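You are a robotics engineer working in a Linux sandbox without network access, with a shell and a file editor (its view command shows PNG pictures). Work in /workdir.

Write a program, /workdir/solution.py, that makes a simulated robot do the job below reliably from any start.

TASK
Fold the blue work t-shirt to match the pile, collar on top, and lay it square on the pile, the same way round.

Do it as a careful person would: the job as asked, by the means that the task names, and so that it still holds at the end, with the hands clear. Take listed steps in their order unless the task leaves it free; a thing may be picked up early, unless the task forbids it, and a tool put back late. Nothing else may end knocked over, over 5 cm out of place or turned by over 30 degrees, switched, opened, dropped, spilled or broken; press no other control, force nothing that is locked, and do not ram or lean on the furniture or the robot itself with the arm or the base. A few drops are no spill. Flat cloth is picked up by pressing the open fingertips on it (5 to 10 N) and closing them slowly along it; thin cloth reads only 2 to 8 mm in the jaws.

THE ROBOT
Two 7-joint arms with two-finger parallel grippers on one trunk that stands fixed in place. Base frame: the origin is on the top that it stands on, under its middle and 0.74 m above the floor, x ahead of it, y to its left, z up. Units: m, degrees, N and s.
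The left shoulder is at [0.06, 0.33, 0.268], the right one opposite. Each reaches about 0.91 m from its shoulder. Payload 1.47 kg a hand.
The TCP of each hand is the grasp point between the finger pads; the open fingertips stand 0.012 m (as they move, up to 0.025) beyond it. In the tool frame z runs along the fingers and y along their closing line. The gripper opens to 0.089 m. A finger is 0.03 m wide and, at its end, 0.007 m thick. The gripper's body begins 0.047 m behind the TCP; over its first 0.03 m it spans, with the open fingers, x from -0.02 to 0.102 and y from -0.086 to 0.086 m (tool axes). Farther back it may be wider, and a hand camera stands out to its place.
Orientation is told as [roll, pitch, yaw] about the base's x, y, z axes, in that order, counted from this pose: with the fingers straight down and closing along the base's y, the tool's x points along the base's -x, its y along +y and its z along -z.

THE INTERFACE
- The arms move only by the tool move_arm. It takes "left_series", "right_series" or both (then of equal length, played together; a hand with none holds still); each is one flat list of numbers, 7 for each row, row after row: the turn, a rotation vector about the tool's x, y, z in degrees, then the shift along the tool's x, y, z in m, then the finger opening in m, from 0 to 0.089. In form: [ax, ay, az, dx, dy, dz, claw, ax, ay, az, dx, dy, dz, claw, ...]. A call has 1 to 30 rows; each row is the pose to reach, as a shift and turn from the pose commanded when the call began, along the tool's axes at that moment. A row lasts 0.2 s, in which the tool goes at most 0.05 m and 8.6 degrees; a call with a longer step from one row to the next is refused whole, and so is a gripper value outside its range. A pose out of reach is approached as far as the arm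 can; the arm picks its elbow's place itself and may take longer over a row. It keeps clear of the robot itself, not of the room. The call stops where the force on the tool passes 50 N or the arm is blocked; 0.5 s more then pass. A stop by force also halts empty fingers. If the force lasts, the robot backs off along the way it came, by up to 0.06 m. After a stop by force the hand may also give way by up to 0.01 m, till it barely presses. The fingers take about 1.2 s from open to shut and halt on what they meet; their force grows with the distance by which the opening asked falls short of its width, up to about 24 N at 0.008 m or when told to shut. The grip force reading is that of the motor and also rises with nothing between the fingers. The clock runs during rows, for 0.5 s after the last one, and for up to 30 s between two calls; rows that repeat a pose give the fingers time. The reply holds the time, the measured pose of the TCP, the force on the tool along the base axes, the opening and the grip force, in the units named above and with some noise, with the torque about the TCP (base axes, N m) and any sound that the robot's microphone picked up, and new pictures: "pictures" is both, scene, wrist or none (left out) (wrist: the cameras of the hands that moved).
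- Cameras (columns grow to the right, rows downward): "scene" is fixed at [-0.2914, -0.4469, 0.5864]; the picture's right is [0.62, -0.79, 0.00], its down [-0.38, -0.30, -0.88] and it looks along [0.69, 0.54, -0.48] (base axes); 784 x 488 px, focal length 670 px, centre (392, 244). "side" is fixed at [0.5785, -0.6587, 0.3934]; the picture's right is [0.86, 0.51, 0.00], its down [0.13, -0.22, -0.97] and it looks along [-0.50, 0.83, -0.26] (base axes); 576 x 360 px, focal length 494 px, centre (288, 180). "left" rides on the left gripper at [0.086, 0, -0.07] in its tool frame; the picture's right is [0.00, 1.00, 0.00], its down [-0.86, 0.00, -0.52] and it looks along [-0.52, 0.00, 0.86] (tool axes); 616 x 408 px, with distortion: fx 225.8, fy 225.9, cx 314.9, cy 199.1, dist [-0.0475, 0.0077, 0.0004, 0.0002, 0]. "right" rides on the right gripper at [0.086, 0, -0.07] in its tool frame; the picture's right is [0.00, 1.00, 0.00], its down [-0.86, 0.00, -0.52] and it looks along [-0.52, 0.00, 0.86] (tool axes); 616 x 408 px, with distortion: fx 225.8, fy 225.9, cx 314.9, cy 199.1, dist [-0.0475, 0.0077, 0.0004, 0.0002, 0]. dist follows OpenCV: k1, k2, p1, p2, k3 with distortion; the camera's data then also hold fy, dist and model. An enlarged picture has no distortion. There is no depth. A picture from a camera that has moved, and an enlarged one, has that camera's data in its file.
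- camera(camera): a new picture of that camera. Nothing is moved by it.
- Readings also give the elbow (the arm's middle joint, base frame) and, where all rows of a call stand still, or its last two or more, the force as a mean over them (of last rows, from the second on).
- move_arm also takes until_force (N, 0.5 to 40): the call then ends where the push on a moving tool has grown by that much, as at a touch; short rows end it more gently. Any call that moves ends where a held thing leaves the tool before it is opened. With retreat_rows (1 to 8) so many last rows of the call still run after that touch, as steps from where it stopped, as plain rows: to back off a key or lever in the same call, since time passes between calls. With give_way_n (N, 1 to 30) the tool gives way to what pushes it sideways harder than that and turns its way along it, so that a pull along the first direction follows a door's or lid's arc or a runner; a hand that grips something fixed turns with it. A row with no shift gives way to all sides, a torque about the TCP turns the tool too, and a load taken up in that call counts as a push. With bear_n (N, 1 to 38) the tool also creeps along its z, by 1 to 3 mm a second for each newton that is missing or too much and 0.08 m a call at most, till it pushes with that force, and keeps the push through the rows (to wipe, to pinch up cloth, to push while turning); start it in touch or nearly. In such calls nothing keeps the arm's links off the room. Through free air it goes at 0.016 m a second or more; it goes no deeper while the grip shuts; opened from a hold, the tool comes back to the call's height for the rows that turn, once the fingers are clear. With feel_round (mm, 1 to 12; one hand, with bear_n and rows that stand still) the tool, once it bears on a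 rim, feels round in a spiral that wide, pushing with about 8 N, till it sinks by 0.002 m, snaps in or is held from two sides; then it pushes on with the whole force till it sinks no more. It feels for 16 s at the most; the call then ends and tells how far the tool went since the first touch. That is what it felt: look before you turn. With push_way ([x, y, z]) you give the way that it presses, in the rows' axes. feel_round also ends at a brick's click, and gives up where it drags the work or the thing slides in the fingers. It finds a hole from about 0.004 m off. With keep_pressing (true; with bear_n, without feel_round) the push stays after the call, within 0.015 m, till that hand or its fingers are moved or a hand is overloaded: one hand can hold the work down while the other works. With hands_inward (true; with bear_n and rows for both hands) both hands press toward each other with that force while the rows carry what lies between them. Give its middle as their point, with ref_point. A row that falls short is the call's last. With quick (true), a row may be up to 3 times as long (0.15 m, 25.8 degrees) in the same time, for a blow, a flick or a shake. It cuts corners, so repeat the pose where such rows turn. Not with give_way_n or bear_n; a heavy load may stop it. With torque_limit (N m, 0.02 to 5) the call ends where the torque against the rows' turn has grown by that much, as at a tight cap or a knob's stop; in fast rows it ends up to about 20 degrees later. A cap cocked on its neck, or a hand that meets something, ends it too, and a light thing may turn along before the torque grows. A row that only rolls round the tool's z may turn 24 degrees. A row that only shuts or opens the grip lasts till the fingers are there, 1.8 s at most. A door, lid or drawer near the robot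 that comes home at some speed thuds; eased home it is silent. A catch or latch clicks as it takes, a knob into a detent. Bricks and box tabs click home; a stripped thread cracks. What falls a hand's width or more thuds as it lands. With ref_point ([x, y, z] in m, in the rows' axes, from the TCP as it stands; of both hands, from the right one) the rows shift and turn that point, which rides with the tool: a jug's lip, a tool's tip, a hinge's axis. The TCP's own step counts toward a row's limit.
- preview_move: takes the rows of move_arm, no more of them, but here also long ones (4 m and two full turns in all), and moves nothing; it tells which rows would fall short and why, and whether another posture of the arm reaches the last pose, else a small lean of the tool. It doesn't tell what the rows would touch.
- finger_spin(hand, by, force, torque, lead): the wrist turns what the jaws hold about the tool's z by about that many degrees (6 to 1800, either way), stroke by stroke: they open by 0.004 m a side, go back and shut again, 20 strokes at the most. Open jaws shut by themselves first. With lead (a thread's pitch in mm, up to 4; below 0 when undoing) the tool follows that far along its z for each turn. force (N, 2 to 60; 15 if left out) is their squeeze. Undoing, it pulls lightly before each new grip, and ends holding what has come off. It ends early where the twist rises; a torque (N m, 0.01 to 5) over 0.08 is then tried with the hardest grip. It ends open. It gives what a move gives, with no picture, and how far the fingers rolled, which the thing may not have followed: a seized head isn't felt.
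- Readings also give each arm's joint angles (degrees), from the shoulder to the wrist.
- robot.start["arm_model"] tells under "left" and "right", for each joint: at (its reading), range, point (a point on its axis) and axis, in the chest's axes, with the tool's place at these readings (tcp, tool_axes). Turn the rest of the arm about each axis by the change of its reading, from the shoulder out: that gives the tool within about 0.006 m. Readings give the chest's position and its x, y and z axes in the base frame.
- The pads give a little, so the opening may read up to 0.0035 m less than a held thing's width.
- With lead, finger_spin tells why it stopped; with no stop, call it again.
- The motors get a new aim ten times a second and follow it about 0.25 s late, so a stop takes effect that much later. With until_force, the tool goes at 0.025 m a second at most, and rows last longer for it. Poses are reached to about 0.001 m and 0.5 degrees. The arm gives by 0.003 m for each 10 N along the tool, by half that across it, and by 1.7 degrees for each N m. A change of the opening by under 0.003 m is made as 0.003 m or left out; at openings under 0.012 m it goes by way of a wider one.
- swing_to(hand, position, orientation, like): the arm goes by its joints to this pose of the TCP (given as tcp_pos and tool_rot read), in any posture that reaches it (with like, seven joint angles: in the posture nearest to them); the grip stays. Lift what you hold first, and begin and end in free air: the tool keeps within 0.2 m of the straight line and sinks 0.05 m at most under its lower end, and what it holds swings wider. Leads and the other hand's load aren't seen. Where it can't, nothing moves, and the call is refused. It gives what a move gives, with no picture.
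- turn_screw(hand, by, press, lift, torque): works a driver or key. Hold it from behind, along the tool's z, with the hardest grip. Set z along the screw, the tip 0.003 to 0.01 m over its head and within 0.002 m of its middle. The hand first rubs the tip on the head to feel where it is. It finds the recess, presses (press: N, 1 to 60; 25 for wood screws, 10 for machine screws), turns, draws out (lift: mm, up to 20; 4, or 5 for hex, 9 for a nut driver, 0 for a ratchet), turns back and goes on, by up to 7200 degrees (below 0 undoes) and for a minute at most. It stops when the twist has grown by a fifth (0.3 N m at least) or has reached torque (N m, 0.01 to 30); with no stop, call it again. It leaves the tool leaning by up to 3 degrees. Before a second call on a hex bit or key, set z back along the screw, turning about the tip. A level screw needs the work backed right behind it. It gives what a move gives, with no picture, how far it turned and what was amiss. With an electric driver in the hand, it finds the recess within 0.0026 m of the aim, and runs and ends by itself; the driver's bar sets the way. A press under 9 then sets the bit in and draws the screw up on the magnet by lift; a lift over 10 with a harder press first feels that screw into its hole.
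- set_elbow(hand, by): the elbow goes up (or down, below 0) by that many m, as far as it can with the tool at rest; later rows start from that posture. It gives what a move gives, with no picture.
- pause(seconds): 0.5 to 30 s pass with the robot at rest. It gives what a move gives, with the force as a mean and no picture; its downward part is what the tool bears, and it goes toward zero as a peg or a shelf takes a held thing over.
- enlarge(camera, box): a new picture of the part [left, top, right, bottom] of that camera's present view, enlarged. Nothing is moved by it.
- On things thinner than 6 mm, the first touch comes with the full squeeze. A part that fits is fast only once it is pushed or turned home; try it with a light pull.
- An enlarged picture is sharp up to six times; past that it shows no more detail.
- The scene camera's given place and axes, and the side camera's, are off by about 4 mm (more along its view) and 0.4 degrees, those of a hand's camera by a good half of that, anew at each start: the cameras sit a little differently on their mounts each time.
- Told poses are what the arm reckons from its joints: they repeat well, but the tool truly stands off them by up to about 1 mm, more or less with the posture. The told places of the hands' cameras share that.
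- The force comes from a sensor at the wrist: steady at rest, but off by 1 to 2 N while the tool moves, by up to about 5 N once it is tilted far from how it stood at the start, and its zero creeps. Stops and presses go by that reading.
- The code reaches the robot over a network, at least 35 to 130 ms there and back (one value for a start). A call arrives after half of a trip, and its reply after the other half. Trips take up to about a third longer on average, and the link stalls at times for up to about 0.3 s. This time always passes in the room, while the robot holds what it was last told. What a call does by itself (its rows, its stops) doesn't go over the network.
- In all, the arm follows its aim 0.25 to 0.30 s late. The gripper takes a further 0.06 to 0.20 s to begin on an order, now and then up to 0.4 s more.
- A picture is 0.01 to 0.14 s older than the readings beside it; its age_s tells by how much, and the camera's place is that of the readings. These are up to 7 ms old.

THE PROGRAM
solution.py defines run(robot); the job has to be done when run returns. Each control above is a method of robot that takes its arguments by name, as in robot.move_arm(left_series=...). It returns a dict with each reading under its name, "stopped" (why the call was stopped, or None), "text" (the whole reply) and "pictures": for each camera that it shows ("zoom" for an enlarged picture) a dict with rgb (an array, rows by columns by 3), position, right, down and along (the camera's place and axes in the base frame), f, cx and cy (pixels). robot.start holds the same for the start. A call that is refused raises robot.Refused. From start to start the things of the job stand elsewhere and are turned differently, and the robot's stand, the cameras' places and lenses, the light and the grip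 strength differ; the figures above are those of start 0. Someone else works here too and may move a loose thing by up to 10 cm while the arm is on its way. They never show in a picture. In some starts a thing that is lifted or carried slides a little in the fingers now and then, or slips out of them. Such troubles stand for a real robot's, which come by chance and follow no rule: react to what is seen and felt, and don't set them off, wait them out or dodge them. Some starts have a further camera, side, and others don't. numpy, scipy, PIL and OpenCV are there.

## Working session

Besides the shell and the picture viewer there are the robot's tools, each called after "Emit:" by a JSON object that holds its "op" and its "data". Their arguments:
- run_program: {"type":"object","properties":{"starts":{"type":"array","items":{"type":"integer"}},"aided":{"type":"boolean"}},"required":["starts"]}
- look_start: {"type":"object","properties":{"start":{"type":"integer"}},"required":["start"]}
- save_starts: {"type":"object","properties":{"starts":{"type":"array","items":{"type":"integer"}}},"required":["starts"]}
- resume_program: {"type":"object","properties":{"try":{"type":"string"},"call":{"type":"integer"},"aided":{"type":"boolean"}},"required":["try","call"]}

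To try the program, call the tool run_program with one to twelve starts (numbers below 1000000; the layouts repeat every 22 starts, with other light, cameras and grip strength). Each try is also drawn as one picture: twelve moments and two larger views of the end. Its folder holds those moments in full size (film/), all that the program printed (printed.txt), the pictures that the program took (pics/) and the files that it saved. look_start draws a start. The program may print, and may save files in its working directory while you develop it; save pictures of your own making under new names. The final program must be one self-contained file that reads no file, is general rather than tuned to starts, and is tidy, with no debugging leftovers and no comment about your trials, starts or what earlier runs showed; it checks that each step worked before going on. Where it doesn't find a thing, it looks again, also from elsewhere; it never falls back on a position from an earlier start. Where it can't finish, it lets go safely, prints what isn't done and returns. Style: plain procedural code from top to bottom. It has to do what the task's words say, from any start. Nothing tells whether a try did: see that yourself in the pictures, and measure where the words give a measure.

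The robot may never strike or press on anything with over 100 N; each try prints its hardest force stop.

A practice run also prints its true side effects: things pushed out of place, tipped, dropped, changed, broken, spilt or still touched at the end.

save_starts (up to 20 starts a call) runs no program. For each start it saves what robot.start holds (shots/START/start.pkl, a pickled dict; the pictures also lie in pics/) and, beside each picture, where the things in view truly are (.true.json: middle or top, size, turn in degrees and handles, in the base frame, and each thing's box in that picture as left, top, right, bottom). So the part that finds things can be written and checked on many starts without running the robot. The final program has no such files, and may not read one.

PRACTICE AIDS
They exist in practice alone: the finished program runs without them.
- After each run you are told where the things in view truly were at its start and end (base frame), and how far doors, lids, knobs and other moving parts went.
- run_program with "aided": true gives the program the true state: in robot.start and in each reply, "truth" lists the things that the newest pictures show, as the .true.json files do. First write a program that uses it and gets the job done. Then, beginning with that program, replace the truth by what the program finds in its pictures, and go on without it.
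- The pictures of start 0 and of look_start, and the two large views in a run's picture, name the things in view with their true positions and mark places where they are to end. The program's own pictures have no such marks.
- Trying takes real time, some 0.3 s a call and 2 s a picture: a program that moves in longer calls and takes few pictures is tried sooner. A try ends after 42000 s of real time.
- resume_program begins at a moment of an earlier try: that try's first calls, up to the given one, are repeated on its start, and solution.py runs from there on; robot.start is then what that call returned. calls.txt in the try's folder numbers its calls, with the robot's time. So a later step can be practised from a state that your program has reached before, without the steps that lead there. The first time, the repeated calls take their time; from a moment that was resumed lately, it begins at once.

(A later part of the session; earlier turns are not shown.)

```bash
cd /workdir && wc -l src/*.py && cat src/a_head.py src/c_move.py
```

```text
   88 src/a_head.py
  201 src/b_plan.py
  138 src/c_move.py
  171 src/d_see.py
  200 src/e_route.py
  253 src/f_steps.py
 1051 total
"""Fold the t-shirt like those on the pile and lay it on top of them.

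The shirt is handled four times, each time with both hands:
1. It is hung from its sleeves and laid down so that the hem lies open.
2. It is hung from the hem and laid down front up, with the shoulders flat.
3. It is hung from one side fold and laid down over the other: a strip as wide as the pile.
4. The strip is hung from its middle, which halves it, and is laid on the pile, collar first.

Places are in the base frame, in m and degrees. Pairs are in the order left hand, right hand.
"""
import itertools
import re

import cv2
import numpy as np
from scipy import ndimage, sparse
from scipy.linalg import block_diag
from scipy.spatial.transform import Rotation, Slerp

HANDS = ("left", "right")
WIDE_OPEN = 0.089
FINGERTIP = 0.0246

SHIRT_LENGTH = 0.685
SHIRT_WIDTH = 0.48
FOLDED = np.array([0.35, 0.275])
LETTERING_BEHIND = 0.072
PILE_HEIGHT = 0.06
TABLE = np.array([1.2, 0.7])

# Maps of the workplace, as seen from above, have a value for each of these places.
CELL = 0.002
GRID = np.stack(np.meshgrid(np.arange(-0.5, 1.1, CELL), np.arange(-1.0, 1.0, CELL), indexing="ij"), -1)

# What the program knows: the robot, its last reply, its arms, the table and the pile.
KNOWN = {}
RANDOM = np.random.default_rng(0)


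class Setback(Exception):
    """A step did not work."""


# ---------------------------------------------------------------- plane geometry

def heading(angle):
    return np.stack([np.cos(np.radians(angle)), np.sin(np.radians(angle))], -1)


def bearing(vector):
    return np.degrees(np.arctan2(vector[..., 1], vector[..., 0]))


def wrapped(angle):
    return (angle + 180) % 360 - 180


def from_frame(frame, points):
    """Table places of points given as (ahead, leftward) in a frame (x, y, angle)."""
    frame, points = np.asarray(frame, float), np.asarray(points, float)
    return (frame[..., :2] + points[..., :1] * heading(frame[..., 2])
            + points[..., 1:2] * heading(frame[..., 2] + 90))


def to_frame(frame, points):
    return (np.asarray(points)[..., :2] - frame[:2]) @ heading(frame[2] + np.array([0, 90])).T


def moved(frame, point, turn=0.0):
    return np.array([*from_frame(frame, point), frame[2] + turn])


def mirrored(points):
    return np.array([(ahead, sign * aside) for ahead, aside in points for sign in (1, -1)])


def outside(frame, size, points):
    """How far points lie outside a rectangle about a frame; below zero inside it."""
    over = np.abs(to_frame(frame, points)) - size / 2
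    return np.linalg.norm(np.maximum(over, 0), axis=-1) + np.minimum(over.max(-1), 0)


def looked_up(values, points):
    """The values of a map at some points."""
    cells = (points[..., :2] - GRID[0, 0]) / CELL
    return ndimage.map_coordinates(values, np.moveaxis(cells, -1, 0), order=1, mode="nearest")


# ---------------------------------------------------------------- moving

def call(control, **arguments):
    """Use a control of the robot and keep its readings."""
    reply = getattr(KNOWN["robot"], control)(**arguments)
    if "left_tcp_pos" in reply:
        KNOWN["reply"] = reply
    return reply


def readings(name):
    return np.array([KNOWN["reply"][f"{hand}_{name}"] for hand in HANDS], float)


def pose_now(side):
    """The TCP and the tool's axes as last read."""
    return (readings("tcp_pos")[side],
            Rotation.from_euler("xyz", readings("tool_rot")[side], degrees=True).as_matrix() * [-1, 1, -1])


def tips_now():
    return np.array([place + FINGERTIP * axes[:, 2] for place, axes in map(pose_now, (0, 1))])


def tips_of(postures):
    return np.stack([arm_chain(side, postures[:, side])[2] for side in (0, 1)], 1)


def rows_through(postures, sides, pace, turn):
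    """The series that lead the hands through the poses of a run of postures, in rows of that size at most."""
    shifts, turns = [], []
    for side in sides:
        place, axes = pose_now(side)
        _, _, tips, tools = arm_chain(side, postures[:, side])
        shifts.append(np.r_[[np.zeros(3)], (tips - FINGERTIP * tools[:, :, 2] - place) @ axes])
        turns.append(Rotation.from_matrix(np.r_[[np.eye(3)], axes.T @ tools]))
    sizes = [np.linalg.norm(np.diff(shift, axis=0), axis=1) / pace for shift in shifts]
    sizes += [np.degrees((each[:-1].inv() * each[1:]).magnitude()) / turn for each in turns]
    marks = np.r_[0, np.cumsum(np.max(sizes, 0) // 1 + 1)]
    rows = np.arange(1, marks[-1] + 1)
    return {f"{HANDS[side]}_series": np.column_stack(
        [Slerp(marks, each)(rows).as_rotvec(degrees=True), *[np.interp(rows, marks, axis) for axis in shift.T],
         np.full(len(rows), KNOWN["jaws"][side])]).ravel().tolist() for side, shift, each in zip(sides, shifts, turns)}


def follow(postures, sides=(0, 1), pace=0.04):
    """Move the hands through a run of postures, in as few calls as will do."""
    while len(postures):
        for count in range(len(postures), 0, -1):
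            series = rows_through(postures[:count], sides, pace, 8.2)
            if all(len(rows) <= 30 * 7 for rows in series.values()):
                break
        stopped = call("move_arm", **series)["stopped"]
        if stopped and "held thing" in stopped and KNOWN["plan"] is None:
            continue
        if stopped:
            raise Setback(f"a move was stopped: {stopped}")
        if np.linalg.norm(tips_of(postures)[count - 1] - tips_now(), axis=1)[list(sides)].max() > 0.025:
            raise Setback("a move fell short")
        postures = postures[count:]


def shortfall(postures, sides):
    """By how much the robot says it would miss the poses of a run of postures."""
    text = call("preview_move", **rows_through(postures, sides, np.inf, np.inf))["text"]
    return max(map(float, re.findall(r"short by (\d+\.?\d*) m", text)), default=0.0)


def set_jaws(openings, sides=(0, 1), **options):
    """Run the jaws through some openings while the hands stand still."""
    rows = [number for opening in openings for number in (0, 0, 0, 0, 0, 0, float(opening))]
    KNOWN["jaws"][list(sides)] = openings[-1]
    call("move_arm", **{f"{HANDS[side]}_series": rows for side in sides}, **options)


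def swing(posture):
    """Swing the arms, one after the other, to a posture in free air."""
    for side in (1, 0):
        if np.abs(readings("joint angles") - posture)[side].max() < 4:
            continue
        _, _, tip, tool = arm_chain(side, posture[None, side])
        turn = Rotation.from_matrix(tool[0] * [-1, 1, -1]).as_euler("xyz", degrees=True)
        stopped = call("swing_to", hand=HANDS[side], position=(tip[0] - FINGERTIP * tool[0, :, 2]).tolist(),
                       orientation=turn.tolist(), like=posture[side].tolist())["stopped"]
        if stopped:
            raise Setback(f"a swing was stopped: {stopped}")


def rest_aims(lean=5.0, outward=0.0):
    """Aims high over the table, from where the hands' cameras overlook it."""
    return np.array([aim((0.365 + 0.003 * lean, 0.24 * sign, 0.525), outward * sign, EXACT, lean) for sign in (1, -1)])


def posture_for(aims):
    aims = np.array([aims, aims])
    return solve(aims, first_guess(aims))[1][0]


def way_up(posture, steps=8):
    """A run of postures by which rows lead from a posture to the resting places, however the hands face there."""
    aims = np.zeros((steps + 1, 2, 10))
    aims[-1] = [aim(each[:3], 0, PASSING) for each in rest_aims()]
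    straight = np.linspace(posture, posture_for(rest_aims()), steps + 1)
    straight[..., 6] = posture[:, 6]
    return solve(aims, straight, 30, np.arange(steps + 1)[:, None] > 0, (2e-3, 1.0), 2)[1]


def withdraw():
    """Take both hands, open, to their resting places, unless they are there."""
    KNOWN["jaws"][:] = WIDE_OPEN
    if np.linalg.norm(readings("tcp_pos") - rest_aims()[:, :3], axis=1).max() > 0.1:
        follow(way_up(readings("joint angles"))[1:])


def set_out(posture):
    """Go to a posture by way of the resting places, where elbows and wrists are swung to suit it."""
    withdraw()
    run = way_up(posture)[::-1]
    swing(run[0])
    follow(run[1:])


def hand_pictures(sides=(0, 1)):
    return [call("camera", camera=HANDS[side])["pictures"][HANDS[side]] for side in sides]


def pinch(opening, sides):
    """Press the open fingertips on the cloth and shut them slowly along it."""
    closing = np.linspace(opening, 0, int(opening / 0.014) + 2)
    set_jaws([opening, opening, *closing], sides, bear_n=6.0)


def check_grip(least, sides):
    for side in sides:
        if readings("gripper_width")[side] < least:
            raise Setback(f"the {HANDS[side]} hand does not hold the cloth")
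```

```bash
cd /workdir && cat src/f_steps.py
```

```text
# ---------------------------------------------------------------- looking round

# The lean and the outward turn of the resting hands for one look after another.
LOOKS = ((5, 0), (30, 0), (20, 45))


def overview(look):
    withdraw()
    swing(posture_for(rest_aims(*look)))
    return hand_pictures()


def look_for_shirt(height):
    """Pictures from above the table and the cells that the shirt covers."""
    pictures = []
    for look in LOOKS:
        pictures += overview(look)
        cloth = find_shirt(pictures, height)
        if cloth is not None:
            return pictures, cloth
    raise Setback("the shirt is not to be seen on the table", survey)


def view_of_pile():
    """A picture from straight above the pile."""
    side, aims = pile_side(), rest_aims()
    way = KNOWN["pile"][:2] - KNOWN["shoulders"][side]
    reach = max(np.linalg.norm(way) - 0.06, 0.315)
    aims[side] = aim((*KNOWN["shoulders"][side] + reach * heading(bearing(way)), 0.49), bearing(way), EXACT, min(90 * reach - 22, 18))
    set_out(posture_for(aims))
    return hand_pictures([side])


def measure_pile():
    """Take the pile's place and turn anew, from the print on its top shirt."""
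    pictures = view_of_pile()
    KNOWN["space"] = np.maximum(KNOWN["space"], find_space(pictures))
    top = ndimage.binary_fill_holes(blue_map(pictures, GRID, PILE_HEIGHT) > BLUE)
    lettering = find_print(pictures, (depth_in(top) > 0.03) & (outside(KNOWN["pile"], FOLDED, GRID) < 0.04), PILE_HEIGHT)
    if lettering is None:
        raise Setback("the pile is not where it was", survey)
    KNOWN["pile"] = moved(lettering, (LETTERING_BEHIND, 0))


# ---------------------------------------------------------------- the parts of a handling

def approach(plans, cloth):
    """Hover over the cloth for the best plan that the robot finds in reach; gives that plan."""
    for plan in plans:
        if crowding(plan["run"], 0) < 3:
            set_out(plan["run"][0])
            if shortfall(plan["run"][1:], (0, 1)) < 0.003:
                break
    else:
        raise Setback("the arms do not reach")
    for side, picture in enumerate(hand_pictures()):
        near = np.linalg.norm(GRID - plan["aims"]["down"][-1][side, :2], axis=-1) < 0.08
        tint = blueness(picture, GRID[near], 0.008)
        if np.mean(((tint > BLUE) != cloth[near])[np.isfinite(tint)]) > 0.25:
            raise Setback("the shirt has been moved")
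    return plan


def take(plan, opening, least, sides=(0, 1)):
    """Pinch the cloth and lift it; the jaws must read that width at least."""
    KNOWN["jaws"][list(sides)] = opening
    KNOWN["plan"] = plan
    follow(plan["down"], sides, 0.02)
    pinch(opening, sides)
    for postures in plan["lift"][:1], plan["lift"][1:]:
        check_grip(least, sides)
        follow(postures, sides)
    check_grip(least, sides)


def draw_taut(plan):
    """Part the hands till the cloth pulls, and fit the rest of the plan to that spread."""
    slack, wide = (np.subtract(*plan["aims"][leg][-1][:, :3]) for leg in ("lift", "apart"))
    across, reserve = wide / np.linalg.norm(wide), np.linalg.norm(wide - slack)
    rows = np.zeros((2, 16, 7))
    for side, sign in enumerate((0.5, -0.5)):
        rows[side, :, 3:6] = np.linspace(0, sign * reserve * across @ pose_now(side)[1], 17)[1:]
    call("move_arm", left_series=rows[0].ravel().tolist(), right_series=rows[1].ravel().tolist(), until_force=3)
    check_grip(0.001, (0, 1))
    left, right = (held_point(place + FINGERTIP * axes[:, 2], axes) for place, axes in map(pose_now, (0, 1)))
    spread = (left - right) @ across - reserve / 7
    aims = np.concatenate([plan["aims"][leg] for leg in ("apart", "apart", "lay", "away")])
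    excess = np.maximum((aims[:, 0, :3] - aims[:, 1, :3]) @ across - spread, 0)
    aims[:, :, :3] -= excess[:, None, None] * [across / 2, -across / 2]
    guess = np.concatenate([[readings("joint angles")] * 2, plan["lay"], plan["away"]])
    run = solve(aims, guess, 15, np.arange(len(aims))[:, None] > 0)[1]
    plan.update(lay=run[2:-1], away=run[-1:])


def let_go(plan, sides=(0, 1)):
    set_jaws([0.035], sides)
    follow(plan["away"], sides)
    KNOWN["plan"] = None


def stand_back():
    """Take the cloth back to where it was pinched and let go of it."""
    plan, KNOWN["plan"] = KNOWN["plan"], None
    if plan is None:
        return
    run = np.concatenate([plan["lift"], plan["lay"]])
    if tips_now()[:, 2].min() > 0.04:
        reached = np.linalg.norm(tips_of(run) - tips_now(), axis=-1).sum(1).argmin()
        for posture in *run[:reached][::-1], plan["down"].mean(0):
            follow(posture[None])
    set_jaws([0.035])
    follow(plan["hover"])


# ---------------------------------------------------------------- the steps

def survey():
    """Find the table and the pile."""
    swing(posture_for(rest_aims()))
    pictures = hand_pictures()
    for look in LOOKS[1:]:
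        pictures += overview(look)
        table, contrast = find_table(pictures)
        pile, filled = find_pile(pictures)
        if contrast > 0.1 and filled > 0.82:
            break
    else:
        raise Setback("the table or the pile is not to be seen")
    KNOWN.update(table=table, pile=pile, hem=0 if abs(pile[2]) > 90 else 180, sleeves=range(0, 180, 3))
    KNOWN["space"] = find_space(pictures)
    measure_pile()


def open_hem():
    """Hang the shirt from its sleeves and lay it down with its hem open."""
    _, cloth = look_for_shirt(0.012)
    ends = left_first(far_ends(cloth, KNOWN["sleeves"]))
    routes = sleeve_routes(ends, 180 if abs(KNOWN["hem"]) < 90 else 0)
    plan = approach(ranked(routes, 30), cloth)
    take(plan, 0.045, 0.0015)
    draw_taut(plan)
    follow(plan["lay"])
    let_go(plan)
    KNOWN.update(hem=wrapped(plan["frame"][2] + 180), sleeves=[plan["frame"][2] + 90], front_up=False)


def lay_flat():
    """Hang the shirt from its hem and lay it down flat."""
    pictures, cloth = look_for_shirt(0.004)
    KNOWN["front_up"] |= emblem_shows(pictures, GRID[depth_in(cloth) > 0.04])
    corners = hem_corners(cloth, KNOWN["hem"])
    if not 0.36 < np.linalg.norm(corners[0] - corners[1]) < SHIRT_WIDTH + 0.04:
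        raise Setback("the hem does not lie open", open_hem)
    hem = wrapped(bearing(corners[0] - corners[1]) - 90)
    points = corners - (0.04 + 0.006 * min(KNOWN["retries"], 2)) * heading(hem + np.array([45, -45]))
    plan = approach(ranked(hem_routes(points, 0 if abs(hem) < 90 else 180), 15), cloth)
    take(plan, 0.05, 0.0015)
    draw_taut(plan)
    follow(plan["lay"][:3])
    chest = GRID[np.linalg.norm(GRID - from_frame(plan["frame"], (0.2, 0)), axis=-1) < 0.08]
    KNOWN["front_up"] |= emblem_shows(hand_pictures(), chest)
    follow(plan["lay"][3:])
    let_go(plan)
    KNOWN["hem"] = wrapped(plan["frame"][2])


def fold_sides():
    """Fold both sides of the shirt under it."""
    pictures, cloth = look_for_shirt(0.004)
    corners = hem_corners(cloth, KNOWN["hem"])
    collar = bearing(corners[0] - corners[1]) + 90
    neck, misfit = find_neck(cloth, collar)
    sides = np.array([edge_along(cloth, corners.mean(0) + HEM_INSET * heading(collar), collar + turn) for turn in (90, -90)])
    if abs(np.linalg.norm(sides[0] - sides[1]) - SHIRT_WIDTH) > 0.06 or misfit > 0.012:
        raise Setback("the shirt does not lie flat", lay_flat)
    if not KNOWN["front_up"] and not emblem_shows(pictures, GRID[depth_in(cloth) > 0.04]):
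        KNOWN.update(hem=wrapped(collar), sleeves=[collar + 90])
        raise Setback("the back is on top", open_hem)
    waist = (*sides.mean(0), collar)
    lines = [np.array([edge_along(cloth, from_frame(neck, (-0.1, aside)), neck[2]) - SHOULDER_INSET * heading(neck[2]),
                       edge_along(cloth, from_frame(waist, (0, TAPER * aside)), collar + 180) + HEM_INSET * heading(collar)])
             for aside in (0.138, -0.138)]
    plan = approach(ranked(strip_routes(lines), 30), cloth)
    take(plan, 0.06, 0.0015)
    draw_taut(plan)
    follow(plan["lay"][:3])
    follow(plan["lay"][3:])
    let_go(plan)


def lay_on_pile():
    """Halve the shirt and lay it on the pile."""
    measure_pile()
    pictures, cloth = look_for_shirt(0.008)
    lettering = find_print(pictures, depth_in(cloth) > 0.02, 0.012)
    if lettering is None:
        raise Setback("the front of the folded shirt is not on top", open_hem)
    sides = np.array([[edge_along(cloth, from_frame(lettering, (ahead, 0)), lettering[2] + turn) for turn in (90, -90)]
                      for ahead in np.linspace(-0.3, 0.14, 12)])
    slope, aside = np.polyfit(*to_frame(lettering, sides.mean(1)).T, 1)
    strip = moved(lettering, (0, aside), np.degrees(slope))
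    KNOWN["middle"] = np.array([*to_frame(lettering, from_frame(strip, (LETTERING_BEHIND, 0))), np.degrees(slope)])
    plan = approach(ranked(pile_routes(moved(strip, (-0.112, 0))), 60), cloth)
    take(plan, 0.07, 0.0025)
    draw_taut(plan)
    follow(plan["lay"][:3], pace=0.025)
    follow(plan["lay"][3:], pace=0.02)
    let_go(plan)


def find_pack():
    """The frame of the folded shirt on the pile."""
    lettering = find_print(view_of_pile(), outside(KNOWN["pile"], FOLDED, GRID) < -0.02, PILE_HEIGHT + 0.03)
    if lettering is None:
        raise Setback("the front of the folded shirt is not on top of the pile")
    return moved(lettering, KNOWN["middle"][:2], KNOWN["middle"][2])


def square_up():
    """See that the shirt lies square on the pile."""
    find_pack()
    withdraw()


def begin(robot):
    chest = np.array(robot.start["chest position"])
    arms = [{name: np.array(value, float) for name, value in robot.start["arm_model"][hand].items()} for hand in HANDS]
    KNOWN.update(robot=robot, reply=robot.start, chest=chest, arms=arms, jaws=np.full(2, WIDE_OPEN), plan=None,
                 shoulders=np.array([(chest + arm["point"][0])[:2] for arm in arms]),
                 space=np.ones(GRID.shape[:2]), pile=np.array([9.0, 9.0, 0.0]))
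    for side, mirror in enumerate((1, -1)):
        upright = arm_chain(side, np.zeros((1, 7)))[1][0, RIDES_ON]
        arms[side]["balls"] = np.einsum("bji,bj->bi", upright, ARM_BALLS[:, 1:4] * [1, mirror, 1])


def run(robot):
    begin(robot)
    steps = [survey, open_hem, lay_flat, fold_sides, lay_on_pile, square_up]
    done, setbacks = 0, []
    while done < len(steps) and len(setbacks) < 5:
        try:
            stand_back()
            KNOWN["retries"] = setbacks.count(done)
            steps[done]()
            done += 1
        except (Setback, robot.Refused) as setback:
            print(f"Setback in {steps[done].__name__}: {setback.args[0]}")
            setbacks.append(done)
            done = min([done] + [steps.index(step) for step in setback.args[1:] if step in steps])
    if done < len(steps):
        stand_back()
        withdraw()
        print("Not done:", *[step.__doc__ for step in steps[done:]])
```

View /workdir/view/c.jpg

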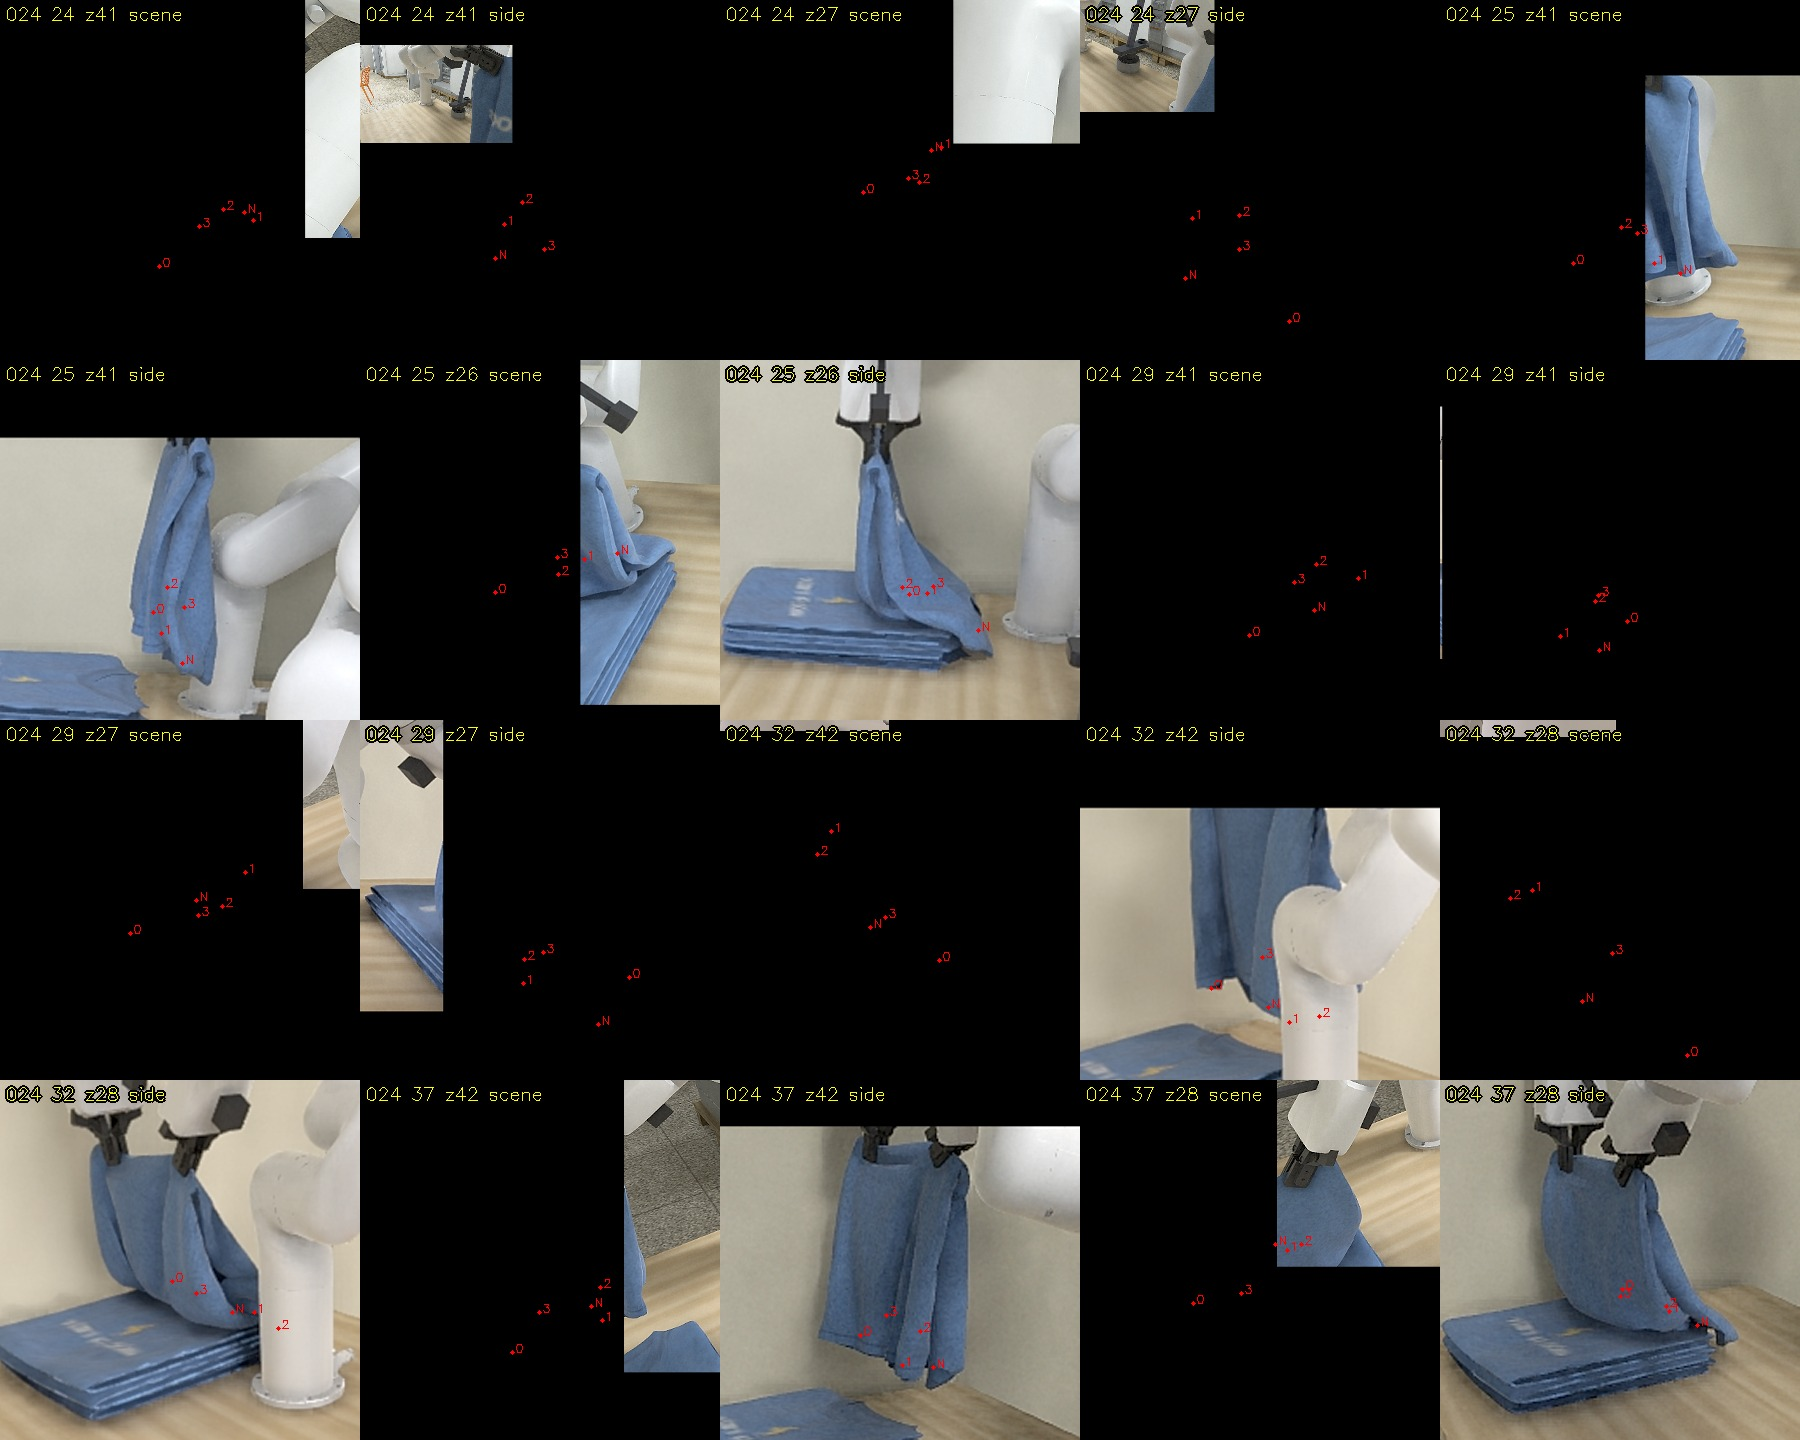

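```bash
cd /workdir && cat src/e_route.py
```

```text
# ---------------------------------------------------------------- routes for two hands with the shirt

HOVER = 0.13

# A side fold is held this far from the shoulder's edge and from the hem, with about this span between the hands.
SHOULDER_INSET, HEM_INSET, SPAN = 0.024, 0.055, 0.57
# The strip is this much narrower at the hem, which then lies hidden under the shoulders.
TAPER = 0.94


def free_room(places, overhang):
    """How far places lie from the pile, the robot's feet and a line that far beyond the table's edges."""
    room = np.minimum(overhang - outside(KNOWN["table"], TABLE, places), outside(KNOWN["pile"], FOLDED - 0.03, places) - 0.01)
    for x, y, _, radius in STAND_BALLS[STAND_BALLS[:, 2] < 0.15]:
        room = np.minimum(room, np.linalg.norm(places - (x, y), axis=-1) - radius + 0.01)
    return room


def places_for(outline, stations, ahead, count, overhang=0.0):
    """Good frames, pointing roughly to the bearing ahead, for laying cloth down; each with a cost.

    The outline of the cloth is given for the frame's left half, the stations of the hands as pairs.
    """
    spots, step, half = GRID[::3, ::3], 3 * CELL, 80
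    room = np.float32(free_room(spots, overhang))
    inside = room > 0
    found = []
    for off in range(-60, 61, 5):
        corners = np.int32(np.round(from_frame((0, 0, ahead + off), mirrored(outline)) / step + half))
        shape = cv2.fillConvexPoly(np.zeros((2 * half + 1,) * 2, np.uint8), cv2.convexHull(corners), 1).T
        gaps = cv2.erode(room, shape)[inside]
        frames = np.c_[spots[inside], np.full(len(gaps), ahead + off)]
        hands = left_first(from_frame(frames[:, None, None], np.reshape(stations, (-1, 2, 2))))
        reach, to_other = (np.linalg.norm(hands - KNOWN["shoulders"][::order], axis=-1) for order in (1, -1))
        strain = ((0.21 / np.minimum(reach, to_other)) ** 4 + (reach / 0.62) ** 8
                  + (np.maximum(0.05 - outside(KNOWN["pile"], FOLDED, hands), 0) / 0.02) ** 2
                  + (np.maximum(0.09 - looked_up(KNOWN["space"], hands), 0) / 0.03) ** 2)
        costs = (np.maximum(0.04 - gaps, 0) / 0.017) ** 3 + strain.sum((1, 2)) + (off / 35) ** 2
        found.append((costs.min(), off, frames[costs.argmin()]))
    chosen = []
    for cost, _, frame in sorted(found):
        if all(abs(frame[2] - other[2]) >= 20 and cost < least + 8 for least, other in chosen):
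            chosen.append((cost, frame))
    return chosen[:count]


def hands_at(frame, ahead, spread):
    """Places for the two hands, side by side across a frame."""
    return left_first(from_frame(frame, mirrored([(ahead, spread / 2)])))


def left_first(points):
    return np.take_along_axis(points, np.argsort(-points[..., 1:], -2), -2)


def stop(points, height, grips, firmness):
    """Aims for both hands. A grip is a facing, counted from the line from the right hand to the left, and a lean."""
    line = bearing(points[0] - points[1])
    return np.array([aim((*point, height + 0.017 * np.sin(np.radians(abs(lean)))), line + turn, firmness, lean)
                     for point, (turn, lean) in zip(points, grips)])


def upright_grips(*facings):
    return itertools.product([(facing, 0) for facing in facings], repeat=2)


def part_way(first, last, share):
    """Two hands' places on the way between two pairs of places; they turn so that the arms don't cross."""
    lines = np.array([first[0] - first[1], last[0] - last[1]])
    shares = np.array([1 - share, share])
    line = heading(90 + shares @ wrapped(bearing(lines) - 90)) * (shares @ np.linalg.norm(lines, axis=1))
    return shares @ [first.mean(0), last.mean(0)] + np.outer([0.5, -0.5], line)


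def route(price, points, grips, pinching, lift, frame, slack, lay, berths=(0.22, 0.22)):
    """The aims for the legs of one handling: down to two points, up through (share of the way, height)
    to a slack spread, apart, along a frame through (ahead, height, widest spread), and away.

    On the way up each shoulder is given a berth by its own hand and by the other.
    """
    laid = [(hands_at(frame, ahead, spread), height) for ahead, height, spread in [(*lay[0][:2], slack), *lay]]
    lifted = [(part_way(points, laid[0][0], share), height) for share, height in lift]
    for (pair, height), side in itertools.product(lifted, (0, 1)):
        ways = np.linspace(pair[side], pair[1 - side], 9) - KNOWN["shoulders"][side]
        lacks = np.linspace(*berths, 9) / np.linalg.norm(ways, axis=1) - 1
        pair += ways[lacks.argmax()] * max(lacks.max(), 0) * min(height / 0.3, 1)
    legs = {"hover": [stop(points, HOVER, grips, LEAVING)],
            "down": [stop(points, height, grips, pinching) for height in (0.06, 0.008)],
            "lift": [stop(*each, grips, CARRYING) for each in lifted] + [stop(*laid[0], grips, LAYING)],
            "apart": [stop(*laid[1], grips, LAYING)],
            "lay": [stop(*each, grips, LAYING) for each in laid[2:]],
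            "away": [stop(laid[-1][0], laid[-1][1] + 0.1, grips, LEAVING)]}
    return {"price": price, "frame": frame, "aims": legs}


def solved(route, guess, rounds):
    """A route made into a plan, with a cost and with postures for each leg, improved from a guess at them."""
    cost, run = solve(np.concatenate(list(route["aims"].values())), guess, rounds)
    legs = np.split(run, np.cumsum([len(aims) for aims in route["aims"].values()]))
    cost += route["price"] + crowding(run, 1) / 3 + 5 * crowding(run, 0) + max(drift(run) - 5, 0)
    return dict(route, **dict(zip(route["aims"], legs)), run=run, cost=cost)


def ranked(routes, tries, keep=4):
    """The best plans for some routes, each of which has a price; the best first.

    Each further try takes one of the better plans and begins it with one arm held differently.
    """
    def distinct(plans):
        kept = []
        for plan in sorted(plans, key=lambda plan: plan["cost"]):
            if all(np.abs(plan["run"] - other["run"]).max() > 30 for other in kept):
                kept.append(plan)
        return kept

    plans = distinct(solved(each, first_guess(np.concatenate(list(each["aims"].values()))), 8) for each in routes)
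    for _ in range(tries):
        plan = plans[(RANDOM.geometric(0.25) - 1) % len(plans)]
        aims, side = np.concatenate(list(plan["aims"].values())), RANDOM.integers(2)
        posture = plan["run"][0].copy()
        posture[side] = first_guess(aims[:1])[0, side] + RANDOM.normal(0, [25, 10, 40, 5, 30, 15, 30])
        plans = distinct(plans + [solved(plan, tracked(aims, posture), 8)])
    return distinct(solved(plan, plan["run"], 40) for plan in plans[:keep])


def sleeve_routes(ends, ahead):
    """Routes for laying the hem open; their frames point from hem to collar."""
    lift = [(0.12, 0.13), (0.35, 0.27), (0.6, 0.40), (0.85, 0.50)]
    lay = [(-0.035, 0.56, 0.65), (0.09, 0.43, 0.63), (0.195, 0.32, 0.61), (0.225, 0.21, 0.56), (0.23, 0.08, 0.48)]
    outline = [(-0.055, 0.24), (0.18, 0.29), (0.24, 0.25), (0.32, 0.1)]
    stations = mirrored([(-0.04, 0.3), (0, 0.215), (0.18, 0.3), (0.23, 0.25)])
    slack = min(np.linalg.norm(ends[0] - ends[1]), 0.55)
    return [route(price, ends, grips, PLUCKING, lift, frame, slack, lay)
            for price, frame in places_for(outline, stations, ahead, 2)
            for grips in upright_grips(0, -90, 180)]


def hem_routes(corners, ahead):
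    """Routes for laying the shirt flat, with a pleat to shorten it; their frames point from collar to hem."""
    lift = [(0.05, 0.14), (0.2, 0.30), (0.45, 0.46), (0.72, 0.61)]
    lay = [(-0.01, 0.695, 0.44)] + [(ahead, height, 0.423) for ahead, height in [
        (0.1, 0.555), (0.21, 0.42), (0.265, 0.365), (0.125, 0.22), (0.245, 0.125), (0.325, 0.048), (0.348, 0.014)]]
    outline = [(-0.01, 0.07), (0.075, 0.2), (0.14, 0.27), (0.23, 0.29), (0.4, 0.24)]
    stations = mirrored([(0.02, 0.215), (0.13, 0.215), (0.35, 0.215)])
    return [route(price, left_first(corners), grips, PLUCKING, lift, frame, 0.39, lay)
            for price, frame in places_for(outline, stations, ahead, 3, 0.01)
            for grips in upright_grips(ahead + 135, ahead + 45)]


def strip_routes(fold_lines):
    """Routes for the side folds from the ends (shoulder, hem) of the left and the right fold line."""
    lift = [(0.05, 0.13), (0.25, 0.27), (0.5, 0.38), (0.75, 0.46)]
    lay = [(ahead, height, SPAN + 0.02) for ahead, height in [(0.078, 0.51), (-0.05, 0.379), (-0.127, 0.33), (-0.148, 0.27),
                                                              (-0.012, 0.15), (0.05, 0.083), (0.115, 0.018)]]
    outline = [(-SPAN / 2 - 0.015, 0.125), (-0.15, 0.14), (0.2, 0.145), (SPAN / 2 + 0.015, 0.14), (SPAN / 2 + 0.04, 0.07)]
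    stations = [((SPAN / 2, aside), (-SPAN / 2, aside)) for aside in (-0.135, 0, 0.135)] + [mirrored([(-0.03, 0.13)])]
    routes = []
    for price, strip in places_for(outline, stations, 90, 2, 0.03) + places_for(outline, stations, -90, 2, 0.03):
        price += onward_cost(moved(strip, (-0.04, 0)))
        hem_hand = int(strip[2] > 0)
        for (sign, line), grips in itertools.product(zip((1, -1), fold_lines), upright_grips(0, 180)):
            points, frame = line if hem_hand else line[::-1], moved(strip, (0, 0), 90 * sign)
            routes.append(route(price, points, grips, PINCHING, lift, frame, SPAN - 0.04, lay))
            for hem in (aims[hem_hand] for leg in ("lay", "away") for aims in routes[-1]["aims"][leg]):
                hem[:3] = *from_frame(strip, to_frame(strip, hem) * [1, TAPER]), hem[2] * TAPER
    return routes


def pile_routes(crease):
    """Routes onto the pile from the frame in the middle of the strip's crease.

    The hand that comes from afar pinches with the lean that it needs over the pile, so that it
    does not twist the cloth.
    """
    pile, far = KNOWN["pile"], 1 - pile_side()
    shoulder = to_frame(pile, KNOWN["shoulders"][far])
    reach = np.hypot(shoulder[0] - 0.215, abs(shoulder[1]) - 0.085)
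    asides = np.sign(shoulder[1]) * np.where(np.arange(2) == far, np.interp(reach, (0.84, 0.9), (0.082, 0.092)), -0.078)
    frame, spread = moved(pile, (0, asides.mean()), 180), np.ptp(asides)
    first = -np.clip(shoulder[0] + np.sqrt(max(0.9 ** 2 - (shoulder[1] - asides[far]) ** 2, 0)), 0.15, 0.2)
    lift = [(0, 0.2), (0.08, 0.37), (0.28, 0.425), (0.48, 0.425), (0.67, 0.425), (0.84, 0.425)]
    lay = [(ahead, PILE_HEIGHT + height, spread + 0.01) for ahead, height in
           [(first, 0.355), (first + 0.025, 0.315), (-0.11, 0.27), (-0.03, 0.21), (0.04, 0.15),
            (0.08, 0.1), (0.11, 0.06), (0.133, 0.04), (0.152, 0.025)]]
    lean = np.interp(reach, (0.65, 0.845), (0, 45))
    choices = [[(180 * (1 - far), lean)] if side == far and lean > 12 else [(0, 0), (180, 0)] for side in (0, 1)]
    points = from_frame(crease, np.c_[[0, 0], asides])
    return [route(0, points, grips, PINCHING, lift, frame, spread - 0.01, lay, (0.26, 0.16))
            for grips in itertools.product(*choices)]


def pile_side():
    """The arm that stands nearer to the pile."""
    return np.linalg.norm(KNOWN["shoulders"] - KNOWN["pile"][:2], axis=1).argmin()


def onward_cost(crease):
    """How hard it would be to bring a strip with that crease over the pile."""
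    routes = [dict(each, aims={leg: each["aims"][leg] for leg in ("hover", "down", "lift")}) for each in pile_routes(crease)]
    return ranked(routes, 12, 2)[0]["cost"]
```

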